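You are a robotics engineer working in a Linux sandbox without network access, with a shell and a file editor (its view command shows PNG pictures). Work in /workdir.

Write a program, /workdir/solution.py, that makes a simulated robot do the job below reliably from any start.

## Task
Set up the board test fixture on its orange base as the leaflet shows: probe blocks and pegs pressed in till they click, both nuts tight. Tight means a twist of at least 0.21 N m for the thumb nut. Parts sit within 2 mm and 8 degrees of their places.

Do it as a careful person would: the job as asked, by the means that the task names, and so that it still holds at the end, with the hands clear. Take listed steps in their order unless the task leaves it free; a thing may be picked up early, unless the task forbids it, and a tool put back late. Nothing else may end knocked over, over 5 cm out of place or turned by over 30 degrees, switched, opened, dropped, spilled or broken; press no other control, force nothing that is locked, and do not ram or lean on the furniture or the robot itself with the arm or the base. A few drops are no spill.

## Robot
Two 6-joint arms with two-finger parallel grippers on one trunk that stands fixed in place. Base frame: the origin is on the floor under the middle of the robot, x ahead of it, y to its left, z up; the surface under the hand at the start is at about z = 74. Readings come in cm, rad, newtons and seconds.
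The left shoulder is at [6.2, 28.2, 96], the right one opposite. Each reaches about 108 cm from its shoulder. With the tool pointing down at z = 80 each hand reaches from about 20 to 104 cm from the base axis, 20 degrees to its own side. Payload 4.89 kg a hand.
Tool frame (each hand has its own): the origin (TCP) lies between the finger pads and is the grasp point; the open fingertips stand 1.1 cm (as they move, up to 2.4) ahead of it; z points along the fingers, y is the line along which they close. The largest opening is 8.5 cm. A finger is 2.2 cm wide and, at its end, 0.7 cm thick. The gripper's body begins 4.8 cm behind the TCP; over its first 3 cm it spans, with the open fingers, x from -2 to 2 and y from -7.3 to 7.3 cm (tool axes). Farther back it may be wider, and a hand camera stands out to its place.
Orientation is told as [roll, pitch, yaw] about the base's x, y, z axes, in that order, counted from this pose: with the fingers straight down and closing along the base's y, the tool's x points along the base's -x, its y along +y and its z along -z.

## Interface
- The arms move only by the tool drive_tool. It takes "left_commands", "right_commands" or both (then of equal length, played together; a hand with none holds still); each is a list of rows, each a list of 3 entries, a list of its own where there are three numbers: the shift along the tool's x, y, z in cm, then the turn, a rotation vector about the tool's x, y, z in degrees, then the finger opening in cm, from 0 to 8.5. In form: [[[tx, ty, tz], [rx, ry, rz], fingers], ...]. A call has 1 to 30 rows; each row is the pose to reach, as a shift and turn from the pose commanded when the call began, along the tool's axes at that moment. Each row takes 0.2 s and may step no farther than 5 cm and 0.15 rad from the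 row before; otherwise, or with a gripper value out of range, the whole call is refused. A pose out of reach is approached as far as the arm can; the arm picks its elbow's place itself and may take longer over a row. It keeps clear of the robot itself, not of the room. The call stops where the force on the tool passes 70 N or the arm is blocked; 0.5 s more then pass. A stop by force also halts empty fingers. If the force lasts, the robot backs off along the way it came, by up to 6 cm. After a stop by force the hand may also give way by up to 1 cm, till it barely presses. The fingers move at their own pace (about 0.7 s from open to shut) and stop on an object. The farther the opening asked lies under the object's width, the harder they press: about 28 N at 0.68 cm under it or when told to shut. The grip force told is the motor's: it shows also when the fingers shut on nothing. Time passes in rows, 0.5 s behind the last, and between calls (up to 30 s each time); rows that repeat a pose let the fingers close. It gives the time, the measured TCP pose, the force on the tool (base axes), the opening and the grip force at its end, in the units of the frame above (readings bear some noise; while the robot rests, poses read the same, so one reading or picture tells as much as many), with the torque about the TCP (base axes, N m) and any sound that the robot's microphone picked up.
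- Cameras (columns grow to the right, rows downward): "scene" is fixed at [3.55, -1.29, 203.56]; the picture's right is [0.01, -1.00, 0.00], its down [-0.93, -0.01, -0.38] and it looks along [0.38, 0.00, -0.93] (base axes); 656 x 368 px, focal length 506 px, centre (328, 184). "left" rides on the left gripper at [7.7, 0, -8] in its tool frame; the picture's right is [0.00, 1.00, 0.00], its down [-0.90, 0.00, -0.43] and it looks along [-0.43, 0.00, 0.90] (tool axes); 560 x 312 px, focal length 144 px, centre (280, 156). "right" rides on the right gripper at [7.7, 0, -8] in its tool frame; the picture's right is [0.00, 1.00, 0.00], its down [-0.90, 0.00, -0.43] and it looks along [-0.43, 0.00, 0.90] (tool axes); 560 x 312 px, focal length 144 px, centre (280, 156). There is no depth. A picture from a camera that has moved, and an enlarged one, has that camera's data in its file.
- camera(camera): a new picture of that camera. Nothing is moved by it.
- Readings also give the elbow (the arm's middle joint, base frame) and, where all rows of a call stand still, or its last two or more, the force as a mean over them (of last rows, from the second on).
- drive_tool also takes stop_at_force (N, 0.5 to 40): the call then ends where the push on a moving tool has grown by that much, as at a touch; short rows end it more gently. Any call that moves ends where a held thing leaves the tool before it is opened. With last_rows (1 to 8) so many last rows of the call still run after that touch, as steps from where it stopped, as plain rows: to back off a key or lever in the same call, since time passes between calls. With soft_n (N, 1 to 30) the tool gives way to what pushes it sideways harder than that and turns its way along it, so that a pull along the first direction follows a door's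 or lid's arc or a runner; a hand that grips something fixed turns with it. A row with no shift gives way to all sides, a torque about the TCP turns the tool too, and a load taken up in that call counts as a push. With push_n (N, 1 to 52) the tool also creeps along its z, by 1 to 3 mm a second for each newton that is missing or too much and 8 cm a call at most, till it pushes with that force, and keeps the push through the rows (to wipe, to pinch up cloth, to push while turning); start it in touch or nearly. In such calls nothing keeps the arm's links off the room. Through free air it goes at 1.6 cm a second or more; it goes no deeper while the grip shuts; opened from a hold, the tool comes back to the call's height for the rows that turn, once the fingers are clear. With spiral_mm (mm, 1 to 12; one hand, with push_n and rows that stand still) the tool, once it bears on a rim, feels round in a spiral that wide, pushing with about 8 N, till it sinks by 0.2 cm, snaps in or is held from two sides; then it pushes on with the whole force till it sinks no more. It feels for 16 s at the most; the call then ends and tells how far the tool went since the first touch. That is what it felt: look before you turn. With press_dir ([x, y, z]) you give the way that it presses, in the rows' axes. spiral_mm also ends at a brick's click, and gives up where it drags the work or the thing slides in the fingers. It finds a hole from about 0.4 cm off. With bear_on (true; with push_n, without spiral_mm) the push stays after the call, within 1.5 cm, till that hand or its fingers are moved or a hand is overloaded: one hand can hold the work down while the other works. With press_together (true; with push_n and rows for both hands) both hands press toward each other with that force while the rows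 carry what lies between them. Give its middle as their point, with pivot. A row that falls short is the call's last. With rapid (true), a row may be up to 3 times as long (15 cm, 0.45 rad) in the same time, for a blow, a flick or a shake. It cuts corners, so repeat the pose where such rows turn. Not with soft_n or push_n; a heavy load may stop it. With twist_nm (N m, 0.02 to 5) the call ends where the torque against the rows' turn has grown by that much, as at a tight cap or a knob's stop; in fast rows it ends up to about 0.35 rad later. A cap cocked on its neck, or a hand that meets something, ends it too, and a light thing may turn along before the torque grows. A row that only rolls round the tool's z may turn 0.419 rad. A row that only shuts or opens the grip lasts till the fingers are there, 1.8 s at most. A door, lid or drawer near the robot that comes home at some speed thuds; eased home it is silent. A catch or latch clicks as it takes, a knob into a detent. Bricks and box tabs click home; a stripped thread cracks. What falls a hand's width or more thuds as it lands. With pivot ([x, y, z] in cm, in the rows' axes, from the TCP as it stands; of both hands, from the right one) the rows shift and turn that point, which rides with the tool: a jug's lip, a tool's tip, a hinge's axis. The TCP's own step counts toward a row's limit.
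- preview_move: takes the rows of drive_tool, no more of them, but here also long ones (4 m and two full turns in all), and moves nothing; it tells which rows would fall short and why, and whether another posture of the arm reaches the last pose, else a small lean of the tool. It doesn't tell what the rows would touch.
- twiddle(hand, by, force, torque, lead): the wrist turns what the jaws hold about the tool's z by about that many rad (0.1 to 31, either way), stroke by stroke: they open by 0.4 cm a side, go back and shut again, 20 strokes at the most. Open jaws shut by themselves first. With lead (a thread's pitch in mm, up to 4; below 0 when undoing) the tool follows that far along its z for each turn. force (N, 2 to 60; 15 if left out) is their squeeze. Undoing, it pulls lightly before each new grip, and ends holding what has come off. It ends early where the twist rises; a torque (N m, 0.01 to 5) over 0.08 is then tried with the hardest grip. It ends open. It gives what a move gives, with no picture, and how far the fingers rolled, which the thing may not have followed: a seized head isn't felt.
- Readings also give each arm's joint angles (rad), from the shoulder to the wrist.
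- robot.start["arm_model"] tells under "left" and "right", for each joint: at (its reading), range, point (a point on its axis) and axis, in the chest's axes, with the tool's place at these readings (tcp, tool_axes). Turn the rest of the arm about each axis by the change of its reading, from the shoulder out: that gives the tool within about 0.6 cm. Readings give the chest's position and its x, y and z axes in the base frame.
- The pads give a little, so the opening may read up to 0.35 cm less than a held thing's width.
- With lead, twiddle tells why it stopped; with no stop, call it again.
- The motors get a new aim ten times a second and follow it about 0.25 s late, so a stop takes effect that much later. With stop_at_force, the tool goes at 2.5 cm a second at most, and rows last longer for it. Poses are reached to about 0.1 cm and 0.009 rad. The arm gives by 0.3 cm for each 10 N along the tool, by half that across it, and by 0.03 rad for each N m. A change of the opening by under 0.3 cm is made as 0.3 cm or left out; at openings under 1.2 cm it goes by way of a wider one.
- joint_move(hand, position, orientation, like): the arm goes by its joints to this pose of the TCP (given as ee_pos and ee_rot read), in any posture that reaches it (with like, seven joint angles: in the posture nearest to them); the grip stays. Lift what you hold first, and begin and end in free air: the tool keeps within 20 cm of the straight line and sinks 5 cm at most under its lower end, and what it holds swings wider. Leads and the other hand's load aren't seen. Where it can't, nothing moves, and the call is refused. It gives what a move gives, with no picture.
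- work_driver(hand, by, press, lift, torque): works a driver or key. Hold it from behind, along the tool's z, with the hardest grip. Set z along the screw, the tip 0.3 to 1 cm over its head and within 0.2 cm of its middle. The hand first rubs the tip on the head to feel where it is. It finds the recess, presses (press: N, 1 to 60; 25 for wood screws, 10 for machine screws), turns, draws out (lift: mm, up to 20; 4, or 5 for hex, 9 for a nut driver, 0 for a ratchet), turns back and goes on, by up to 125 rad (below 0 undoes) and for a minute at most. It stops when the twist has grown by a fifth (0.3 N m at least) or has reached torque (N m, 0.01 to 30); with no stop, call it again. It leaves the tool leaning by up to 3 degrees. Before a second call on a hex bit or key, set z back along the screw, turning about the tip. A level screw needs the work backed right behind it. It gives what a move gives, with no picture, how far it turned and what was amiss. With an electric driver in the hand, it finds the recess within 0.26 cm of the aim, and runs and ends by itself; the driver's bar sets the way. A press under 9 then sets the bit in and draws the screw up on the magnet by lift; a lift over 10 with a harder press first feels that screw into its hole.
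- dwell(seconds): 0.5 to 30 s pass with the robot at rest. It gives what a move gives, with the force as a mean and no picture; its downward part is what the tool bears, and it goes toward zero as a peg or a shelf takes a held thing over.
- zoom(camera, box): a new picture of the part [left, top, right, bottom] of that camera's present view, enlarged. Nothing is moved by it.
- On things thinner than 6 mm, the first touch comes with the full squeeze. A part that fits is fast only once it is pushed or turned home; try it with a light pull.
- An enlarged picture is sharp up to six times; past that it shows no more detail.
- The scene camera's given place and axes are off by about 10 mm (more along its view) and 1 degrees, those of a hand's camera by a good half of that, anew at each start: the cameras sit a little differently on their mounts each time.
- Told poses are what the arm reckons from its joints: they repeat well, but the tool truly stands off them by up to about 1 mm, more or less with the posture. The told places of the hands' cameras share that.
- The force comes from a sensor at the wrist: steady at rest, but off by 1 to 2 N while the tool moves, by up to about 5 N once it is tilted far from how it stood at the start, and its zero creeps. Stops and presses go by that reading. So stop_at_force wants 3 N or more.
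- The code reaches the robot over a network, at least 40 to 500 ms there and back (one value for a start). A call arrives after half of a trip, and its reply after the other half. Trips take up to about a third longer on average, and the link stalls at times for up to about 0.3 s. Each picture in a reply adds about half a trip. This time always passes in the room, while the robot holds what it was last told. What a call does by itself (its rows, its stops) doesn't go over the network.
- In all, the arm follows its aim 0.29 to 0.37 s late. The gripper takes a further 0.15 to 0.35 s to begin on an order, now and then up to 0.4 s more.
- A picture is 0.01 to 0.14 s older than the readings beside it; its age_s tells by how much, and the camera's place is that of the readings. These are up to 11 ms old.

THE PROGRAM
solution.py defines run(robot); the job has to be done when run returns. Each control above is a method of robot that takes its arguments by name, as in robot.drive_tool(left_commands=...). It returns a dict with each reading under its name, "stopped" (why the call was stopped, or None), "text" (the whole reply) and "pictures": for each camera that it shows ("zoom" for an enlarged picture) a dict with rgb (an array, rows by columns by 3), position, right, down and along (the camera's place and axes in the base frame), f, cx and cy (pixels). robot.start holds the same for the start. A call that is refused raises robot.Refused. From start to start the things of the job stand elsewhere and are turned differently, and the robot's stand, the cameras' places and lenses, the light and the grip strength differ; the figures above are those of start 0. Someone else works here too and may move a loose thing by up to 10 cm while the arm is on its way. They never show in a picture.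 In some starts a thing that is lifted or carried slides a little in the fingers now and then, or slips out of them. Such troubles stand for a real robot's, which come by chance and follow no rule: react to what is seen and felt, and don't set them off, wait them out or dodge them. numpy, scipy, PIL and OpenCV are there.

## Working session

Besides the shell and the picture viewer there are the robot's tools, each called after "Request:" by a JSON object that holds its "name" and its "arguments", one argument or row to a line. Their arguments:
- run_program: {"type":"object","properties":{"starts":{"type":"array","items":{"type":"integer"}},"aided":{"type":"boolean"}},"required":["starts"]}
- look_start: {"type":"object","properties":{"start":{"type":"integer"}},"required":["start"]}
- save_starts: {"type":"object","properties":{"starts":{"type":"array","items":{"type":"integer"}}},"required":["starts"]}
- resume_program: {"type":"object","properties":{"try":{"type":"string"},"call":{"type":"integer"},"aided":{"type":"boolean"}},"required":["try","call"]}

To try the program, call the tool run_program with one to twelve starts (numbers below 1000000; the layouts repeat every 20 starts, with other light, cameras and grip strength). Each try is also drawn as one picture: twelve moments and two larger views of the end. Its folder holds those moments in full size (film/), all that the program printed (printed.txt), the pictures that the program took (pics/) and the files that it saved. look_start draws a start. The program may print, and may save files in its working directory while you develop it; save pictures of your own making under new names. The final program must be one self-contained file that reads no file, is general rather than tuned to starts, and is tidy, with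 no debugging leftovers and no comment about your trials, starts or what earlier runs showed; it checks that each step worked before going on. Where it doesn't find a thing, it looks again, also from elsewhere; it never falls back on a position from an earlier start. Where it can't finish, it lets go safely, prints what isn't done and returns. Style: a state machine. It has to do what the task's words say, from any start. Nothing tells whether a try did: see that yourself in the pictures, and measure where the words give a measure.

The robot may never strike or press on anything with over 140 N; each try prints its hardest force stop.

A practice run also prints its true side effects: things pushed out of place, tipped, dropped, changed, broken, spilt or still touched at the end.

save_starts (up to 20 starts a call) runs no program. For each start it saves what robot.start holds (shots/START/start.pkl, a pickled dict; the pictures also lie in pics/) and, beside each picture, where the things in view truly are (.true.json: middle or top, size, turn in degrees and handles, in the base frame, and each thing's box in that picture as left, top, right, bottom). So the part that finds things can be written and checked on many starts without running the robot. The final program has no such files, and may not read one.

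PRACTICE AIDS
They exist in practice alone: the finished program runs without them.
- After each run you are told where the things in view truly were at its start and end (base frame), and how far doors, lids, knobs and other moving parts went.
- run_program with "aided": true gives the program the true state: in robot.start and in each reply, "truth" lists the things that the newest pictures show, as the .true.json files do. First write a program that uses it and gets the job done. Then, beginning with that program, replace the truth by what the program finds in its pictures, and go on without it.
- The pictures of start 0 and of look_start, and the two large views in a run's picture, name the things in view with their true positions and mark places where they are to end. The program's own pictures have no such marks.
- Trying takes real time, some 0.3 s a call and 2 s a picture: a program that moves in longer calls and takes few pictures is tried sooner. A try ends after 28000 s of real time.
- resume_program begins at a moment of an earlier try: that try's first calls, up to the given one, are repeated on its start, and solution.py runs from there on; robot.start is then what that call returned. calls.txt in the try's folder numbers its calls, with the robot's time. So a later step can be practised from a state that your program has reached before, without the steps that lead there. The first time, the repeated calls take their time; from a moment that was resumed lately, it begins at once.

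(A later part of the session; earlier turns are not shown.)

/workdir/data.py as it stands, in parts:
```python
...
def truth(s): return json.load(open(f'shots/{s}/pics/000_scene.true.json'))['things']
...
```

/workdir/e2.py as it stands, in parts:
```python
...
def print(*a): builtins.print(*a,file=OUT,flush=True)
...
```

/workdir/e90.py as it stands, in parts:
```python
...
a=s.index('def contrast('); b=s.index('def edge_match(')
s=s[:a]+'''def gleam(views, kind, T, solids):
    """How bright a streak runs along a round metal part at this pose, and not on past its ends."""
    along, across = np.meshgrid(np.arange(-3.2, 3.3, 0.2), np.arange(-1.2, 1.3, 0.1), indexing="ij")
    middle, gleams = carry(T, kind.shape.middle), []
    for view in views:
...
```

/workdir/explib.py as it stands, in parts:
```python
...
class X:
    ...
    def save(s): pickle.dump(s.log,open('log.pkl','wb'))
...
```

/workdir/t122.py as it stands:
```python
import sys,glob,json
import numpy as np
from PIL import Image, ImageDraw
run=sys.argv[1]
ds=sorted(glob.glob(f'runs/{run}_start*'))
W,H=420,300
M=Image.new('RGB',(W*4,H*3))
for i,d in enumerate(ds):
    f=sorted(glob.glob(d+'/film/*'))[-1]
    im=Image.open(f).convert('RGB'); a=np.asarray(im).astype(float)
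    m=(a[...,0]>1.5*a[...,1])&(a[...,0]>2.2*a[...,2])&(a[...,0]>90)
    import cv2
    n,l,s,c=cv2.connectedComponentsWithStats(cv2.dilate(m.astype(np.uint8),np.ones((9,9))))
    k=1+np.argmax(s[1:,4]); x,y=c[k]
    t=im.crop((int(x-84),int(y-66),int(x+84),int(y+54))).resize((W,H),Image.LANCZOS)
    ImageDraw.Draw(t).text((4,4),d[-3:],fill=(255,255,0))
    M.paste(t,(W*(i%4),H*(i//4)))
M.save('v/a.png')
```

View /workdir/v/a.png

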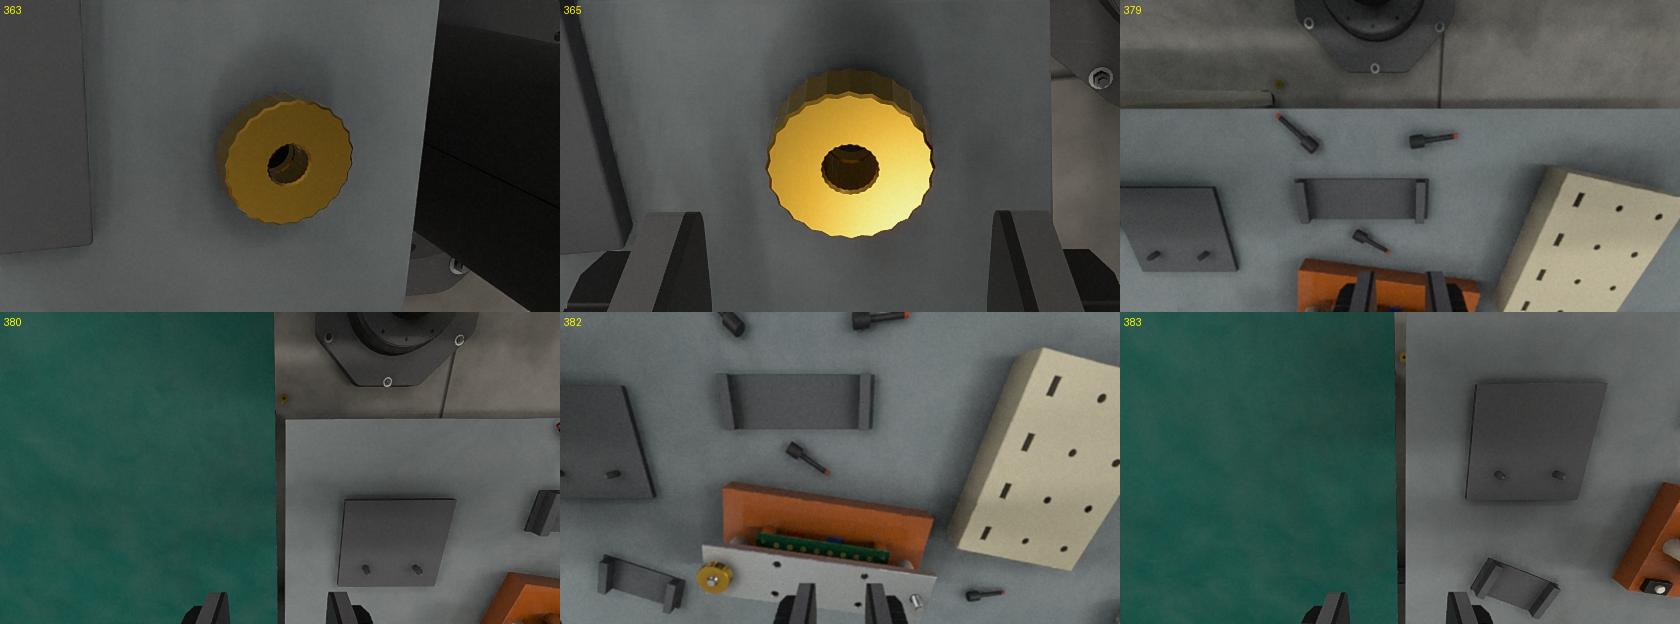

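Request:
{"name": "run_program", "arguments": {
  "starts": [211,213,214,215,216,217,218,219,230,226],
  "aided": false
}}

```text
start 211: the program ran to its end; ended at 1192 s after 499 calls; force stops 0; side effects: none; picture: runs/037_start211/film.png
truly, at the start (base frame, cm): fixture base middle [53.7, 8.0, 79.6], turned -90.0 degrees; support post middle [43.8, 30.5, 79.0], turned -90.0 degrees; support post middle [48.4, 30.5, 79.0], turned -90.0 degrees; support post middle [53.0, 30.5, 79.0], turned -90.0 degrees; support post middle [57.6, 30.5, 79.0], turned -90.0 degrees; main board middle [57.9, -17.5, 76.1], turned -101.0 degrees; pressure bridge middle [36.3, 3.9, 76.3], turned -94.0 degrees; spacer sleeve middle [33.7, -22.9, 76.6], turned 72.0 degrees; spacer sleeve middle [33.9, -13.6, 76.6], turned -10.0 degrees; blue probe block middle [43.8, 26.0, 78.7], turned -90.0 degrees; red probe block middle [48.4, 26.0, 78.7], turned -90.0 degrees; green probe block middle [53.0, 26.0, 78.7], turned -90.0 degrees; yellow probe block middle [57.6, 26.0, 78.7], turned -90.0 degrees; pressure peg middle [39.6, 40.9, 74.6], turned 165.0 degrees; pressure peg middle [65.9, 32.5, 74.6], turned 109.0 degrees; pressure peg middle [64.9, 14.8, 74.6], turned -19.0 degrees
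truly, at the end (base frame, cm): fixture base middle [53.6, 8.0, 79.6], turned -90.0 degrees; support post middle [55.7, 2.0, 78.2], turned -90.0 degrees; support post middle [55.7, 14.0, 78.2], turned -90.0 degrees; support post middle [51.5, 14.0, 78.2], turned -91.0 degrees; support post middle [51.5, 2.0, 78.2], turned -90.0 degrees; main board middle [53.6, 8.0, 80.3], turned -90.0 degrees; pressure bridge middle [53.6, 7.9, 82.9], turned -90.0 degrees; spacer sleeve middle [53.6, -1.2, 79.8], turned 74.0 degrees; spacer sleeve middle [53.6, 17.2, 79.8], turned -11.0 degrees; blue probe block middle [54.4, 6.9, 77.9], turned -90.0 degrees; red probe block middle [54.4, 11.3, 77.9], turned -90.0 degrees; green probe block middle [52.8, 4.7, 77.9], turned -90.0 degrees; yellow probe block middle [52.8, 9.1, 77.9], turned -90.0 degrees; pressure peg middle [55.2, 3.9, 82.3], turned 170.0 degrees; pressure peg middle [52.0, 11.9, 82.3], turned 102.0 degrees; pressure peg middle [55.2, 11.9, 82.3], turned -2.0 degrees

start 213: the program ran to its end; ended at 1265 s after 499 calls; force stops 0; side effects: none; picture: runs/037_start213/film.png
truly, at the start (base frame, cm): fixture base middle [71.5, 3.1, 79.6], turned 11.0 degrees; support post middle [62.5, 20.4, 79.0], turned -91.0 degrees; support post middle [67.1, 20.3, 79.0], turned -91.0 degrees; support post middle [71.7, 20.2, 79.0], turned -91.0 degrees; support post middle [76.3, 20.1, 79.0], turned -91.0 degrees; main board middle [82.0, -30.3, 76.0], turned 63.0 degrees; pressure bridge middle [51.4, -5.8, 76.3], turned -99.0 degrees; spacer sleeve middle [76.6, -10.1, 76.6], turned -71.0 degrees; spacer sleeve middle [53.9, -33.5, 74.9], turned 177.0 degrees; blue probe block middle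 [62.4, 15.9, 78.7], turned -91.0 degrees; red probe block middle [67.0, 15.8, 78.7], turned -91.0 degrees; green probe block middle [71.6, 15.7, 78.7], turned -91.0 degrees; yellow probe block middle [76.2, 15.6, 78.7], turned -91.0 degrees; pressure peg middle [54.0, 9.7, 74.6], turned 125.0 degrees; pressure peg middle [70.7, 34.7, 74.6], turned 125.0 degrees; pressure peg middle [52.9, 16.5, 74.6], turned 126.0 degrees
truly, at the end (base frame, cm): fixture base middle [71.5, 3.1, 79.6], turned 11.0 degrees; support post middle [77.8, 2.3, 78.2], turned -101.0 degrees; support post middle [65.2, 4.1, 78.2], turned -101.0 degrees; support post middle [77.0, 6.4, 78.2], turned -97.0 degrees; support post middle [66.0, 0.0, 78.2], turned -56.0 degrees; main board middle [71.5, 3.2, 80.3], turned 11.0 degrees; pressure bridge middle [71.5, 3.1, 82.9], turned -169.0 degrees; spacer sleeve middle [62.5, 1.4, 79.8], turned -73.0 degrees; spacer sleeve middle [80.5, 4.9, 79.8], turned 131.0 degrees; blue probe block middle [72.4, 4.1, 77.9], turned -168.0 degrees; red probe block middle [68.1, 3.3, 77.9], turned -169.0 degrees; green probe block middle [74.9, 3.0, 77.9], turned -169.0 degrees; yellow probe block middle [70.6, 2.2, 77.9], turned -169.0 degrees; pressure peg middle [75.1, 5.4, 82.3], turned 119.0 degrees; pressure peg middle [67.2, 3.9, 82.3], turned 128.0 degrees; pressure peg middle [75.7, 2.3, 82.3], turned 115.0 degrees

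start 214: the program ran to its end; ended at 1155 s after 487 calls; force stops 0; side effects: none; picture: runs/037_start214/film.png
truly, at the start (base frame, cm): fixture base middle [63.7, -2.0, 79.6], turned -90.0 degrees; support post middle [48.6, 19.8, 79.0], turned -84.0 degrees; support post middle [53.2, 20.2, 79.0], turned -84.0 degrees; support post middle [57.8, 20.7, 79.0], turned -84.0 degrees; support post middle [62.3, 21.1, 79.0], turned -84.0 degrees; main board middle [71.1, -23.2, 76.0], turned 4.0 degrees; pressure bridge middle [51.0, -2.7, 76.3], turned -78.0 degrees; spacer sleeve middle [54.3, -16.6, 76.6], turned -11.0 degrees; spacer sleeve middle [41.9, 3.0, 76.6], turned -145.0 degrees; blue probe block middle [49.0, 15.3, 78.7], turned -84.0 degrees; red probe block middle [53.6, 15.7, 78.7], turned -84.0 degrees; green probe block middle [58.2, 16.2, 78.7], turned -84.0 degrees; yellow probe block middle [62.8, 16.6, 78.7], turned -84.0 degrees; pressure peg middle [71.8, 17.8, 74.6], turned -170.0 degrees; pressure peg middle [69.7, 24.1, 74.6], turned 164.0 degrees; pressure peg middle [42.9, -1.1, 74.6], turned -12.0 degrees
truly, at the end (base frame, cm): fixture base middle [63.6, -2.0, 79.6], turned -90.0 degrees; support post middle [65.7, -8.0, 78.2], turned -75.0 degrees; support post middle [61.5, -8.0, 78.2], turned -82.0 degrees; support post middle [65.7, 4.0, 78.2], turned -90.0 degrees; support post middle [61.5, 4.0, 78.2], turned -75.0 degrees; main board middle [63.5, -2.1, 80.3], turned -90.0 degrees; pressure bridge middle [63.6, -2.0, 82.9], turned -90.0 degrees; spacer sleeve middle [63.6, 7.2, 79.8], turned -14.0 degrees; spacer sleeve middle [63.6, -11.2, 79.8], turned -129.0 degrees; blue probe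 block middle [64.4, -3.1, 77.9], turned -90.0 degrees; red probe block middle [64.4, 1.3, 77.9], turned -90.0 degrees; green probe block middle [62.8, -5.3, 77.9], turned -90.0 degrees; yellow probe block middle [62.8, -0.9, 77.9], turned -90.0 degrees; pressure peg middle [65.2, -5.9, 82.3], turned 79.0 degrees; pressure peg middle [62.0, -6.0, 82.3], turned 135.0 degrees; pressure peg middle [65.2, 2.0, 82.3], turned -27.0 degrees

start 215: the program ran to its end; ended at 1340 s after 538 calls; force stops 0; side effects: none; picture: runs/037_start215/film.png
truly, at the start (base frame, cm): fixture base middle [66.1, 1.5, 79.6], turned -147.0 degrees; support post middle [52.4, 26.4, 79.0], turned -88.0 degrees; support post middle [57.0, 26.5, 79.0], turned -88.0 degrees; support post middle [61.5, 26.7, 79.0], turned -88.0 degrees; support post middle [66.1, 26.8, 79.0], turned -88.0 degrees; main board middle [72.4, -23.9, 76.2], turned 173.0 degrees; pressure bridge middle [49.2, 3.0, 76.3], turned -92.0 degrees; spacer sleeve middle [72.1, 17.9, 76.6], turned -126.0 degrees; spacer sleeve middle [44.1, -16.6, 76.6], turned 5.0 degrees; blue probe block middle [52.5, 21.9, 78.7], turned -88.0 degrees; red probe block middle [57.1, 22.0, 78.7], turned -88.0 degrees; green probe block middle [61.7, 22.2, 78.7], turned -88.0 degrees; yellow probe block middle [66.3, 22.3, 78.7], turned -88.0 degrees; pressure peg middle [40.9, 3.3, 74.5], turned 150.0 degrees; pressure peg middle [75.6, 39.8, 74.6], turned 119.0 degrees; pressure peg middle [42.6, 12.4, 74.6], turned -43.0 degrees
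truly, at the end (base frame, cm): fixture base middle [66.1, 1.5, 79.6], turned -147.0 degrees; support post middle [70.0, 6.6, 78.2], turned 125.0 degrees; support post middle [62.2, -3.4, 78.2], turned -88.0 degrees; support post middle [59.9, 0.1, 78.2], turned -89.0 degrees; support post middle [72.3, 3.0, 78.2], turned -102.0 degrees; main board middle [66.1, 1.6, 80.3], turned -147.0 degrees; pressure bridge middle [66.1, 1.6, 82.9], turned -147.0 degrees; spacer sleeve middle [73.9, 6.5, 79.8], turned -117.0 degrees; spacer sleeve middle [58.4, -3.4, 79.8], turned -1.0 degrees; blue probe block middle [65.6, 0.2, 77.9], turned -147.0 degrees; red probe block middle [69.3, 2.6, 77.9], turned -147.0 degrees; green probe block middle [62.9, 0.4, 77.9], turned -147.0 degrees; yellow probe block middle [66.6, 2.8, 77.9], turned -147.0 degrees; pressure peg middle [68.6, 5.1, 82.3], turned 160.0 degrees; pressure peg middle [63.6, -1.9, 82.3], turned 45.0 degrees; pressure peg middle [61.9, 0.8, 82.3], turned 40.0 degrees
carry: the left arm was stopped: stopped in row 3 (left hand): the held thing left the tool; the commanded pose is now the measured one
The board is not where it was seen; looking again.

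start 216: the program ran to its end; ended at 1257 s after 477 calls; force stops 0; side effects: none; picture: runs/037_start216/film.png
truly, at the start (base frame, cm): fixture base middle [58.7, -12.0, 79.6], turned -90.0 degrees; support post middle [46.8, 12.0, 79.0], turned -83.0 degrees; support post middle [51.4, 12.6, 79.0], turned -83.0 degrees; support post middle [56.0, 13.1, 79.0], turned -83.0 degrees; main board middle [67.0, -44.5, 76.1], turned -117.0 degrees; pressure bridge middle [46.1, -13.3, 76.3], turned -101.0 degrees; spacer sleeve middle [70.8, -21.2, 76.6], turned -63.0 degrees; spacer sleeve middle [38.0, -22.7, 76.6], turned -15.0 degrees; blue probe block middle [42.8, 7.0, 78.7], turned -83.0 degrees; red probe block middle [47.4, 7.6, 78.7], turned -83.0 degrees; green probe block middle [52.0, 8.1, 78.7], turned -83.0 degrees; yellow probe block middle [56.5, 8.7, 78.7], turned -83.0 degrees; pressure peg middle [69.8, -2.7, 74.6], turned -16.0 degrees; pressure peg middle [38.9, 20.6, 74.6], turned 47.0 degrees; pressure peg middle [60.1, 27.3, 74.6], turned 54.0 degrees; pressure peg middle [69.2, 10.8, 74.6], turned 135.0 degrees
truly, at the end (base frame, cm): fixture base middle [58.7, -12.0, 79.6], turned -90.0 degrees; support post middle [60.7, -18.0, 78.2], turned -90.0 degrees; support post middle [56.5, -18.0, 78.2], turned -90.0 degrees; support post middle [60.8, -6.0, 78.2], turned -90.0 degrees; support post middle [56.6, -6.0, 78.2], turned -75.0 degrees; main board middle [58.7, -12.0, 80.3], turned -90.0 degrees; pressure bridge middle [58.7, -11.9, 82.9], turned -90.0 degrees; spacer sleeve middle [58.7, -2.8, 79.8], turned -57.0 degrees; spacer sleeve middle [58.6, -21.2, 79.8], turned -19.0 degrees; blue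 probe block middle [59.4, -13.1, 77.9], turned -90.0 degrees; red probe block middle [59.5, -8.7, 77.9], turned -90.0 degrees; green probe block middle [57.9, -15.3, 77.9], turned -90.0 degrees; yellow probe block middle [57.9, -10.9, 77.9], turned -90.0 degrees; pressure peg middle [60.3, -8.0, 82.3], turned -53.0 degrees; pressure peg middle [60.3, -16.0, 82.3], turned 78.0 degrees; pressure peg middle [57.1, -7.9, 82.3], turned 41.0 degrees

start 217: the program ran to its end; ended at 1260 s after 506 calls; force stops 0; side effects: none; picture: runs/037_start217/film.png
truly, at the start (base frame, cm): fixture base middle [56.6, 6.4, 79.6], turned -45.0 degrees; support post middle [41.6, 28.8, 79.0], turned -92.0 degrees; support post middle [46.2, 28.6, 79.0], turned -92.0 degrees; support post middle [50.8, 28.5, 79.0], turned -92.0 degrees; support post middle [55.4, 28.3, 79.0], turned -92.0 degrees; main board middle [55.1, -18.4, 76.5], turned -78.0 degrees; pressure bridge middle [36.6, 5.5, 76.3], turned -74.0 degrees; spacer sleeve middle [67.3, -11.3, 76.6], turned -67.0 degrees; spacer sleeve middle [62.2, -9.2, 76.6], turned -109.0 degrees; blue probe block middle [41.4, 24.3, 78.7], turned -92.0 degrees; red probe block middle [46.0, 24.1, 78.7], turned -92.0 degrees; green probe block middle [50.6, 24.0, 78.7], turned -92.0 degrees; yellow probe block middle [55.2, 23.8, 78.7], turned -92.0 degrees; pressure peg middle [63.7, 30.4, 74.6], turned 111.0 degrees; pressure peg middle [32.4, 30.6, 74.6], turned 67.0 degrees; pressure peg middle [35.0, 42.2, 74.6], turned 152.0 degrees
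truly, at the end (base frame, cm): fixture base middle [56.6, 6.4, 79.6], turned -45.0 degrees; support post middle [62.3, 3.7, 78.2], turned -90.0 degrees; support post middle [59.4, 0.7, 78.2], turned -90.0 degrees; support post middle [53.8, 12.1, 78.2], turned -103.0 degrees; support post middle [50.8, 9.1, 78.2], turned -90.0 degrees; main board middle [56.6, 6.4, 80.3], turned -45.0 degrees; pressure bridge middle [56.6, 6.4, 82.9], turned -45.0 degrees; spacer sleeve middle [63.1, -0.1, 79.8], turned -60.0 degrees; spacer sleeve middle [50.0, 12.8, 79.8], turned -115.0 degrees; blue probe block middle [57.9, 6.2, 77.9], turned -45.0 degrees; red probe block middle [54.8, 9.3, 77.9], turned -45.0 degrees; green probe block middle [58.4, 3.5, 77.9], turned -44.0 degrees; yellow probe block middle [55.2, 6.6, 77.9], turned -44.0 degrees; pressure peg middle [54.9, 10.4, 82.3], turned 33.0 degrees; pressure peg middle [58.3, 2.5, 82.3], turned 60.0 degrees; pressure peg middle [52.6, 8.1, 82.3], turned 154.0 degrees
pick: the right arm fell short of its aim

start 218: the program ran to its end; ended at 1241 s after 499 calls; force stops 0; side effects: none; picture: runs/037_start218/film.png
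truly, at the start (base frame, cm): fixture base middle [68.7, -2.0, 79.6], turned -90.0 degrees; support post middle [55.4, 19.1, 79.0], turned -86.0 degrees; support post middle [59.9, 19.4, 79.0], turned -86.0 degrees; support post middle [64.5, 19.7, 79.0], turned -86.0 degrees; support post middle [69.1, 20.0, 79.0], turned -86.0 degrees; main board middle [77.1, -36.8, 74.7], turned 10.0 degrees; pressure bridge middle [55.1, -1.0, 76.3], turned -97.0 degrees; spacer sleeve middle [45.9, -4.1, 76.6], turned 89.0 degrees; spacer sleeve middle [51.7, -34.3, 76.6], turned 104.0 degrees; blue probe block middle [55.6, 14.6, 78.7], turned -86.0 degrees; red probe block middle [60.2, 14.9, 78.7], turned -86.0 degrees; green probe block middle [64.8, 15.2, 78.7], turned -86.0 degrees; yellow probe block middle [69.4, 15.5, 78.7], turned -86.0 degrees; pressure peg middle [67.5, 32.5, 74.6], turned 59.0 degrees; pressure peg middle [76.1, 34.2, 74.6], turned -86.0 degrees; pressure peg middle [79.9, 4.3, 74.6], turned -31.0 degrees
truly, at the end (base frame, cm): fixture base middle [68.6, -2.0, 79.6], turned -90.0 degrees; support post middle [70.7, -8.0, 78.2], turned -90.0 degrees; support post middle [66.5, -8.0, 78.2], turned -91.0 degrees; support post middle [66.5, 4.0, 78.2], turned -75.0 degrees; support post middle [70.7, 4.0, 78.2], turned -90.0 degrees; main board middle [68.7, -2.1, 80.4], turned -90.0 degrees; pressure bridge middle [68.6, -1.9, 82.9], turned -90.0 degrees; spacer sleeve middle [68.6, 7.2, 79.8], turned 87.0 degrees; spacer sleeve middle [68.6, -11.2, 79.8], turned 110.0 degrees; blue probe block middle [69.4, -3.1, 77.9], turned -90.0 degrees; red probe block middle [69.4, 1.3, 78.0], turned -89.0 degrees; green probe block middle [67.8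, -5.3, 77.9], turned -90.0 degrees; yellow probe block middle [67.8, -0.9, 78.0], turned -90.0 degrees; pressure peg middle [67.0, 2.0, 82.3], turned 115.0 degrees; pressure peg middle [70.3, -6.0, 82.3], turned 171.0 degrees; pressure peg middle [67.1, -6.0, 82.3], turned -96.0 degrees

start 219: the program ran to its end; ended at 1376 s after 569 calls; force stops 0; side effects: none; picture: runs/037_start219/film.png
truly, at the start (base frame, cm): fixture base middle [65.9, -5.8, 79.6], turned 0.0 degrees; support post middle [53.8, 20.5, 79.0], turned -90.0 degrees; support post middle [58.4, 20.5, 79.0], turned -90.0 degrees; support post middle [63.0, 20.5, 79.0], turned -90.0 degrees; support post middle [67.6, 20.5, 79.0], turned -90.0 degrees; main board middle [66.3, -27.6, 76.5], turned -89.0 degrees; pressure bridge middle [47.4, -0.7, 76.3], turned -106.0 degrees; spacer sleeve middle [62.1, -31.7, 76.1], turned 92.0 degrees; spacer sleeve middle [48.1, -16.8, 76.6], turned 119.0 degrees; blue probe block middle [53.8, 16.0, 78.7], turned -90.0 degrees; red probe block middle [58.4, 16.0, 78.7], turned -90.0 degrees; green probe block middle [63.0, 16.0, 78.7], turned -90.0 degrees; yellow probe block middle [67.6, 16.0, 78.7], turned -90.0 degrees; pressure peg middle [58.5, 7.9, 74.6], turned 19.0 degrees; pressure peg middle [72.8, 15.2, 74.6], turned 76.0 degrees; pressure peg middle [45.7, 17.8, 74.6], turned 133.0 degrees
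truly, at the end (base frame, cm): fixture base middle [65.9, -5.8, 79.6], turned 0.0 degrees; support post middle [71.9, -3.7, 78.2], turned -89.0 degrees; support post middle [59.9, -3.8, 78.2], turned -104.0 degrees; support post middle [71.9, -7.9, 78.2], turned -90.0 degrees; support post middle [59.9, -7.9, 78.2], turned -90.0 degrees; main board middle [66.0, -5.8, 80.4], turned 0.0 degrees; pressure bridge middle [65.9, -5.8, 82.9], turned 0.0 degrees; spacer sleeve middle [75.1, -5.8, 79.8], turned -53.0 degrees; spacer sleeve middle [56.7, -5.9, 79.8], turned 118.0 degrees; blue probe block middle [67.0, -5.0, 77.9], turned -180.0 degrees; red probe block middle [62.6, -5.0, 77.9], turned -180.0 degrees; green probe block middle [69.2, -6.6, 77.9], turned -180.0 degrees; yellow probe block middle [64.8, -6.6, 78.0], turned -180.0 degrees; pressure peg middle [61.9, -7.4, 82.3], turned -12.0 degrees; pressure peg middle [69.9, -4.2, 82.3], turned 56.0 degrees; pressure peg middle [69.9, -7.4, 82.3], turned 107.0 degrees
The sleeve is not where it was seen; looking again.
The peg isn't in its place; looking for it.

start 230: the program ran to its end; ended at 1149 s after 467 calls; force stops 0; side effects: none; picture: runs/037_start230/film.png
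truly, at the start (base frame, cm): fixture base middle [54.5, 5.3, 79.6], turned 81.0 degrees; support post middle [38.9, 29.7, 79.0], turned -102.0 degrees; support post middle [43.4, 28.8, 79.0], turned -102.0 degrees; support post middle [47.9, 27.8, 79.0], turned -102.0 degrees; support post middle [52.4, 26.9, 79.0], turned -102.0 degrees; main board middle [61.8, -22.2, 76.3], turned -71.0 degrees; pressure bridge middle [39.2, 3.0, 76.3], turned -92.0 degrees; spacer sleeve middle [65.8, 4.1, 76.6], turned 38.0 degrees; spacer sleeve middle [42.6, -11.2, 76.6], turned -164.0 degrees; blue probe block middle [38.0, 25.3, 78.7], turned -102.0 degrees; red probe block middle [42.5, 24.4, 78.7], turned -102.0 degrees; green probe block middle [47.0, 23.4, 78.7], turned -102.0 degrees; yellow probe block middle [51.5, 22.5, 78.7], turned -102.0 degrees; pressure peg middle [44.6, 3.9, 74.6], turned 54.0 degrees; pressure peg middle [31.9, -3.3, 74.6], turned -132.0 degrees; pressure peg middle [32.6, 10.8, 74.6], turned 97.0 degrees
truly, at the end (base frame, cm): fixture base middle [54.4, 5.3, 79.6], turned 81.0 degrees; support post middle [53.3, 11.6, 78.2], turned -99.0 degrees; support post middle [57.4, 10.9, 78.2], turned -99.0 degrees; support post middle [51.4, -0.3, 78.2], turned -114.0 degrees; support post middle [55.6, -0.9, 78.2], turned -98.0 degrees; main board middle [54.4, 5.4, 80.3], turned 81.0 degrees; pressure bridge middle [54.5, 5.3, 82.9], turned -99.0 degrees; spacer sleeve middle [53.0, -3.8, 79.8], turned 31.0 degrees; spacer sleeve middle [55.8, 14.4, 79.8], turned -158.0 degrees; blue probe block middle [53.8, 6.5, 77.9], turned -99.0 degrees; red probe block middle [53.1, 2.2, 77.9], turned -98.0 degrees; green probe block middle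 [55.7, 8.4, 77.9], turned -98.0 degrees; yellow probe block middle [55.0, 4.1, 77.9], turned -99.0 degrees; pressure peg middle [53.5, 9.5, 82.3], turned 108.0 degrees; pressure peg middle [56.7, 9.0, 82.3], turned -117.0 degrees; pressure peg middle [55.4, 1.1, 82.3], turned 69.0 degrees

start 226: the program ran to its end; ended at 1165 s after 474 calls; force stops 0; side effects: none; picture: runs/037_start226/film.png
truly, at the start (base frame, cm): fixture base middle [68.7, -7.0, 79.6], turned -90.0 degrees; support post middle [58.8, 15.5, 79.0], turned -90.0 degrees; support post middle [63.4, 15.5, 79.0], turned -90.0 degrees; support post middle [68.0, 15.5, 79.0], turned -90.0 degrees; support post middle [72.6, 15.5, 79.0], turned -90.0 degrees; main board middle [75.9, -24.5, 76.4], turned 13.0 degrees; pressure bridge middle [54.7, -5.6, 76.3], turned -90.0 degrees; spacer sleeve middle [54.4, -28.9, 77.4], turned 176.0 degrees; spacer sleeve middle [60.5, -38.1, 76.6], turned -177.0 degrees; blue probe block middle [58.8, 11.0, 78.7], turned -90.0 degrees; red probe block middle [63.4, 11.0, 78.7], turned -90.0 degrees; green probe block middle [68.0, 11.0, 78.7], turned -90.0 degrees; yellow probe block middle [72.6, 11.0, 78.7], turned -90.0 degrees; pressure peg middle [54.9, 24.8, 74.6], turned -18.0 degrees; pressure peg middle [81.0, -7.3, 74.6], turned -108.0 degrees; pressure peg middle [47.9, 5.7, 74.6], turned -118.0 degrees
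truly, at the end (base frame, cm): fixture base middle [68.7, -7.0, 79.6], turned -90.0 degrees; support post middle [66.6, -1.0, 78.2], turned -75.0 degrees; support post middle [70.8, -1.0, 78.2], turned -105.0 degrees; support post middle [70.8, -13.0, 78.2], turned -90.0 degrees; support post middle [66.6, -13.0, 78.2], turned -90.0 degrees; main board middle [68.8, -7.0, 80.3], turned -90.0 degrees; pressure bridge middle [68.7, -6.9, 82.9], turned -90.0 degrees; spacer sleeve middle [68.7, 2.2, 79.8], turned 177.0 degrees; spacer sleeve middle [68.7, -16.2, 79.8], turned -173.0 degrees; blue probe block middle [69.5, -8.1, 77.9], turned -90.0 degrees; red probe block middle [69.5, -3.7, 77.9], turned -90.0 degrees; green probe block middle [67.9, -10.3, 77.9], turned -90.0 degrees; yellow probe block middle [67.9, -5.9, 77.9], turned -90.0 degrees; pressure peg middle [70.3, -2.9, 82.3], turned 55.0 degrees; pressure peg middle [67.1, -10.9, 82.3], turned -169.0 degrees; pressure peg middle [67.1, -2.9, 82.3], turned -136.0 degrees
```

```bash
cd /workdir
python t122.py 037; for s in 217 219 215; do echo == $s; cat runs/037_start$s/printed.txt; done; cmp solution.py runs/037_start211/solution.py && cmp solution.py runs/036_start200/solution.py && echo same
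```

```text
== 217
pick: the right arm fell short of its aim
== 219
The sleeve is not where it was seen; looking again.
The peg isn't in its place; looking for it.
== 215
carry: the left arm was stopped: stopped in row 3 (left hand): the held thing left the tool; the commanded pose is now the measured one
The board is not where it was seen; looking again.
same
```

View /workdir/v/a.png

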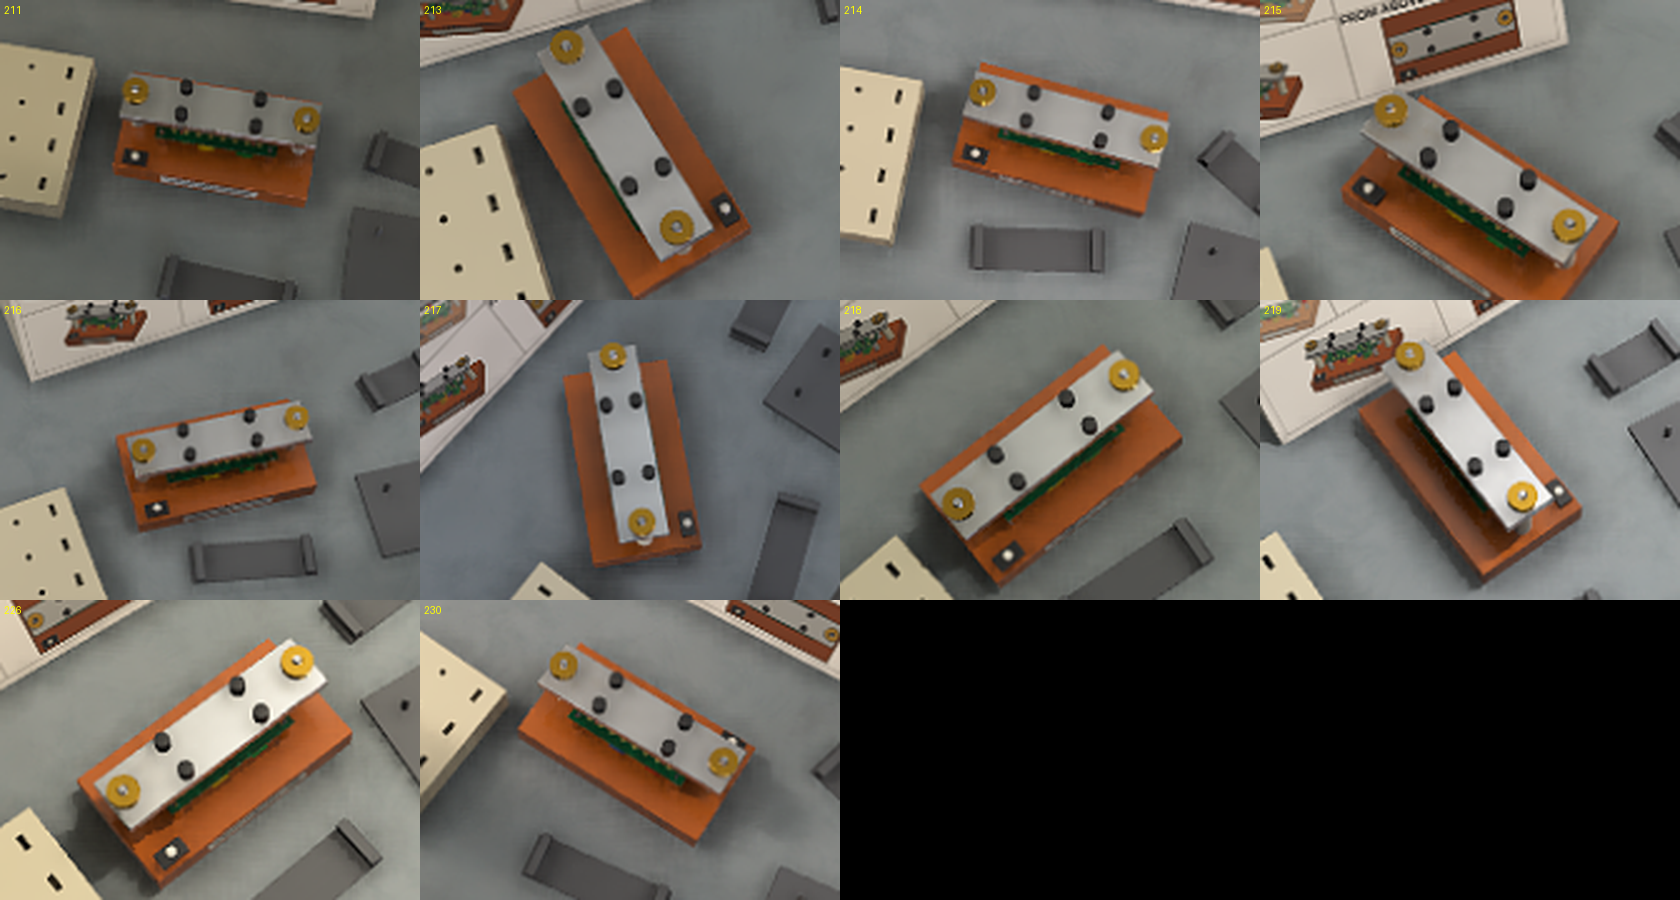

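```bash
cd /workdir && for d in 037_start217 037_start219 037_start215 036_start202 036_start212 036_start200; do echo == $d; grep -n dwell runs/$d/calls.txt; python - $d <<'E'
import sys,glob,json
d=sys.argv[1]
ns=[int(f.split('/')[-1][:3]) for f in sorted(glob.glob(f'/workdir/runs/{d}/pics/*.png'))]
# surveys: runs of pairs of consecutive numbers
pairs=[a for a,b in zip(ns,ns[1:]) if b==a+1]
starts=[p for i,p in enumerate(pairs) if i==0 or p-pairs[i-1]>8]
print('surveys begin at',starts, [[n for n in ns if n<s][-4:] for s in starts])
E
done
```

```text
== 037_start217
408:408 1087.4 s dwell
surveys begin at [2, 38, 462] [[0, 0, 0], [27, 29, 32, 34], [432, 445, 448, 450]]
== 037_start219
surveys begin at [2, 38, 289, 470] [[0, 0, 0], [26, 29, 31, 34], [272, 282, 284, 286], [432, 440, 465, 467]]
== 037_start215
137:137 267.2 s dwell
surveys begin at [2, 38, 168, 284] [[0, 0, 0], [27, 29, 32, 34], [138, 148, 150, 152], [267, 275, 278, 280]]
== 036_start202
462:462 1322.8 s dwell
surveys begin at [2, 38, 520] [[0, 0, 0], [27, 29, 32, 34], [489, 492, 506, 508]]
== 036_start212
473:473 1226.8 s dwell
surveys begin at [2, 38, 531] [[0, 0, 0], [27, 29, 32, 34], [496, 498, 516, 518]]
== 036_start200
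surveys begin at [2, 38, 248] [[0, 0, 0], [27, 29, 32, 34], [229, 239, 242, 244]]
```

```bash
cd /workdir && cat > t124.py <<'E'
import sys,glob
from PIL import Image, ImageDraw
rows=[('037_start217',[445,448,450]),('037_start219',[284,286,432]),('037_start219',[440,465,467]),('037_start215',[152,278,280]),('036_start202',[492,506,508]),('036_start212',[498,516,518]),('036_start200',[239,242,244])]
W,H=420,234
items=[(d,n) for d,ns in rows for n in ns]
M=Image.new('RGB',(W*4,H*((len(items)+3)//4)))
for i,(d,n) in enumerate(items):
    f=glob.glob(f'runs/{d}/pics/{n:03d}_*.png')[0]
    t=Image.open(f).convert('RGB').resize((W,H)); ImageDraw.Draw(t).text((4,4),f'{d[-3:]} {n}',fill=(255,255,0))
    M.paste(t,(W*(i%4),H*(i//4)))
M.save('v/a.png')
E
python t124.py; awk '$1>=385 && $1<=420' runs/037_start219/calls.txt | awk '{printf "%s:%s:%s ", $1,$2,substr($4,1,3)}'
```

```text
385:1019.3:zoo 386:1020.5:dri 387:1022.6:dri 388:1023.5:dri 389:1025.1:dri 390:1026.8:dri 391:1030.5:dri 392:1030.6:zoo 393:1033.2:dri 394:1034.1:dri 395:1035.0:dri 396:1036.0:dri 397:1037.8:dri 398:1055.2:dri 399:1056.5:dri 400:1073.9:dri 401:1075.2:dri 402:1092.5:dri 403:1093.9:dri 404:1095.0:dri 405:1096.5:dri 406:1097.4:dri 407:1098.9:dri 408:1100.3:dri 409:1102.7:dri 410:1103.6:dri 411:1104.5:dri 412:1105.5:dri 413:1109.6:dri 414:1110.8:dri 415:1112.1:dri 416:1112.2:zoo 417:1114.0:dri 418:1114.1:zoo 419:1117.9:dri 420:1120.5:dri 
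```

View /workdir/v/a.png

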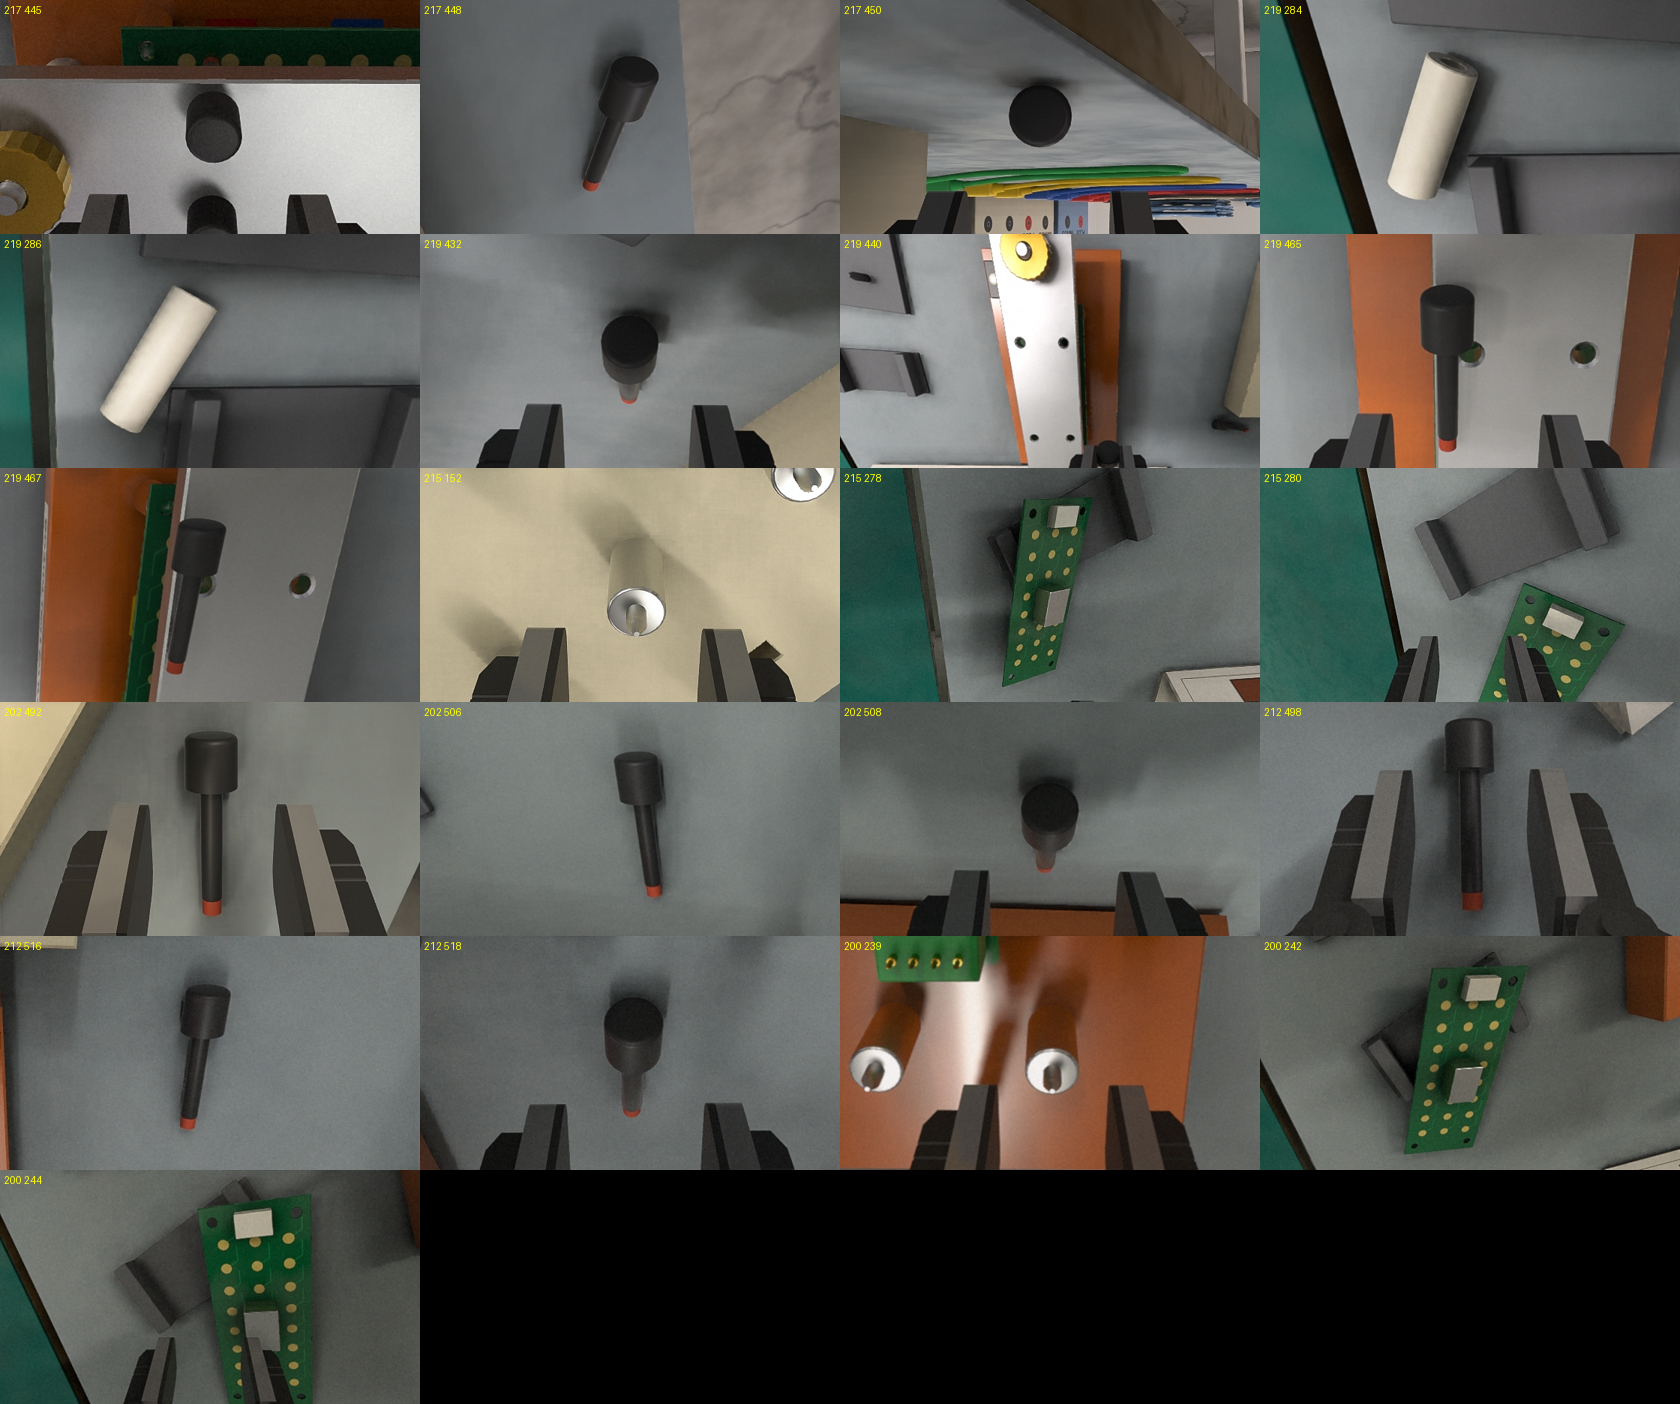

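```bash
cd /workdir && grep -nEi "open\(|pickle|truth|debug|TODO|trial|layout|/workdir|\.save|imwrite|start [0-9]" solution.py; grep -n "^import\|^from" solution.py; grep -n "print(" solution.py; python -c "import ast;ast.parse(open('solution.py').read());print('parses')"; wc -l solution.py; ls hook.py RESUME STOP 2>&1 | head; cmp solution.py runs/037_start226/solution.py && echo "identical to the tried file"
```

```text
6:import collections
7:import copy
8:import enum
9:import functools
10:import itertools
11:import math
13:import cv2
14:import numpy as np
15:from scipy import fft
16:from scipy.optimize import least_squares
17:from scipy.spatial.transform import Rotation
1742:            print(f"Not done: the {step.kind.name} at {step.place[:2, 3].round(1)} on the base.")
1755:        print(text)
parses
2247 solution.py
ls: cannot access 'hook.py': No such file or directory
ls: cannot access 'RESUME': No such file or directory
ls: cannot access 'STOP': No such file or directory
identical to the tried file
```

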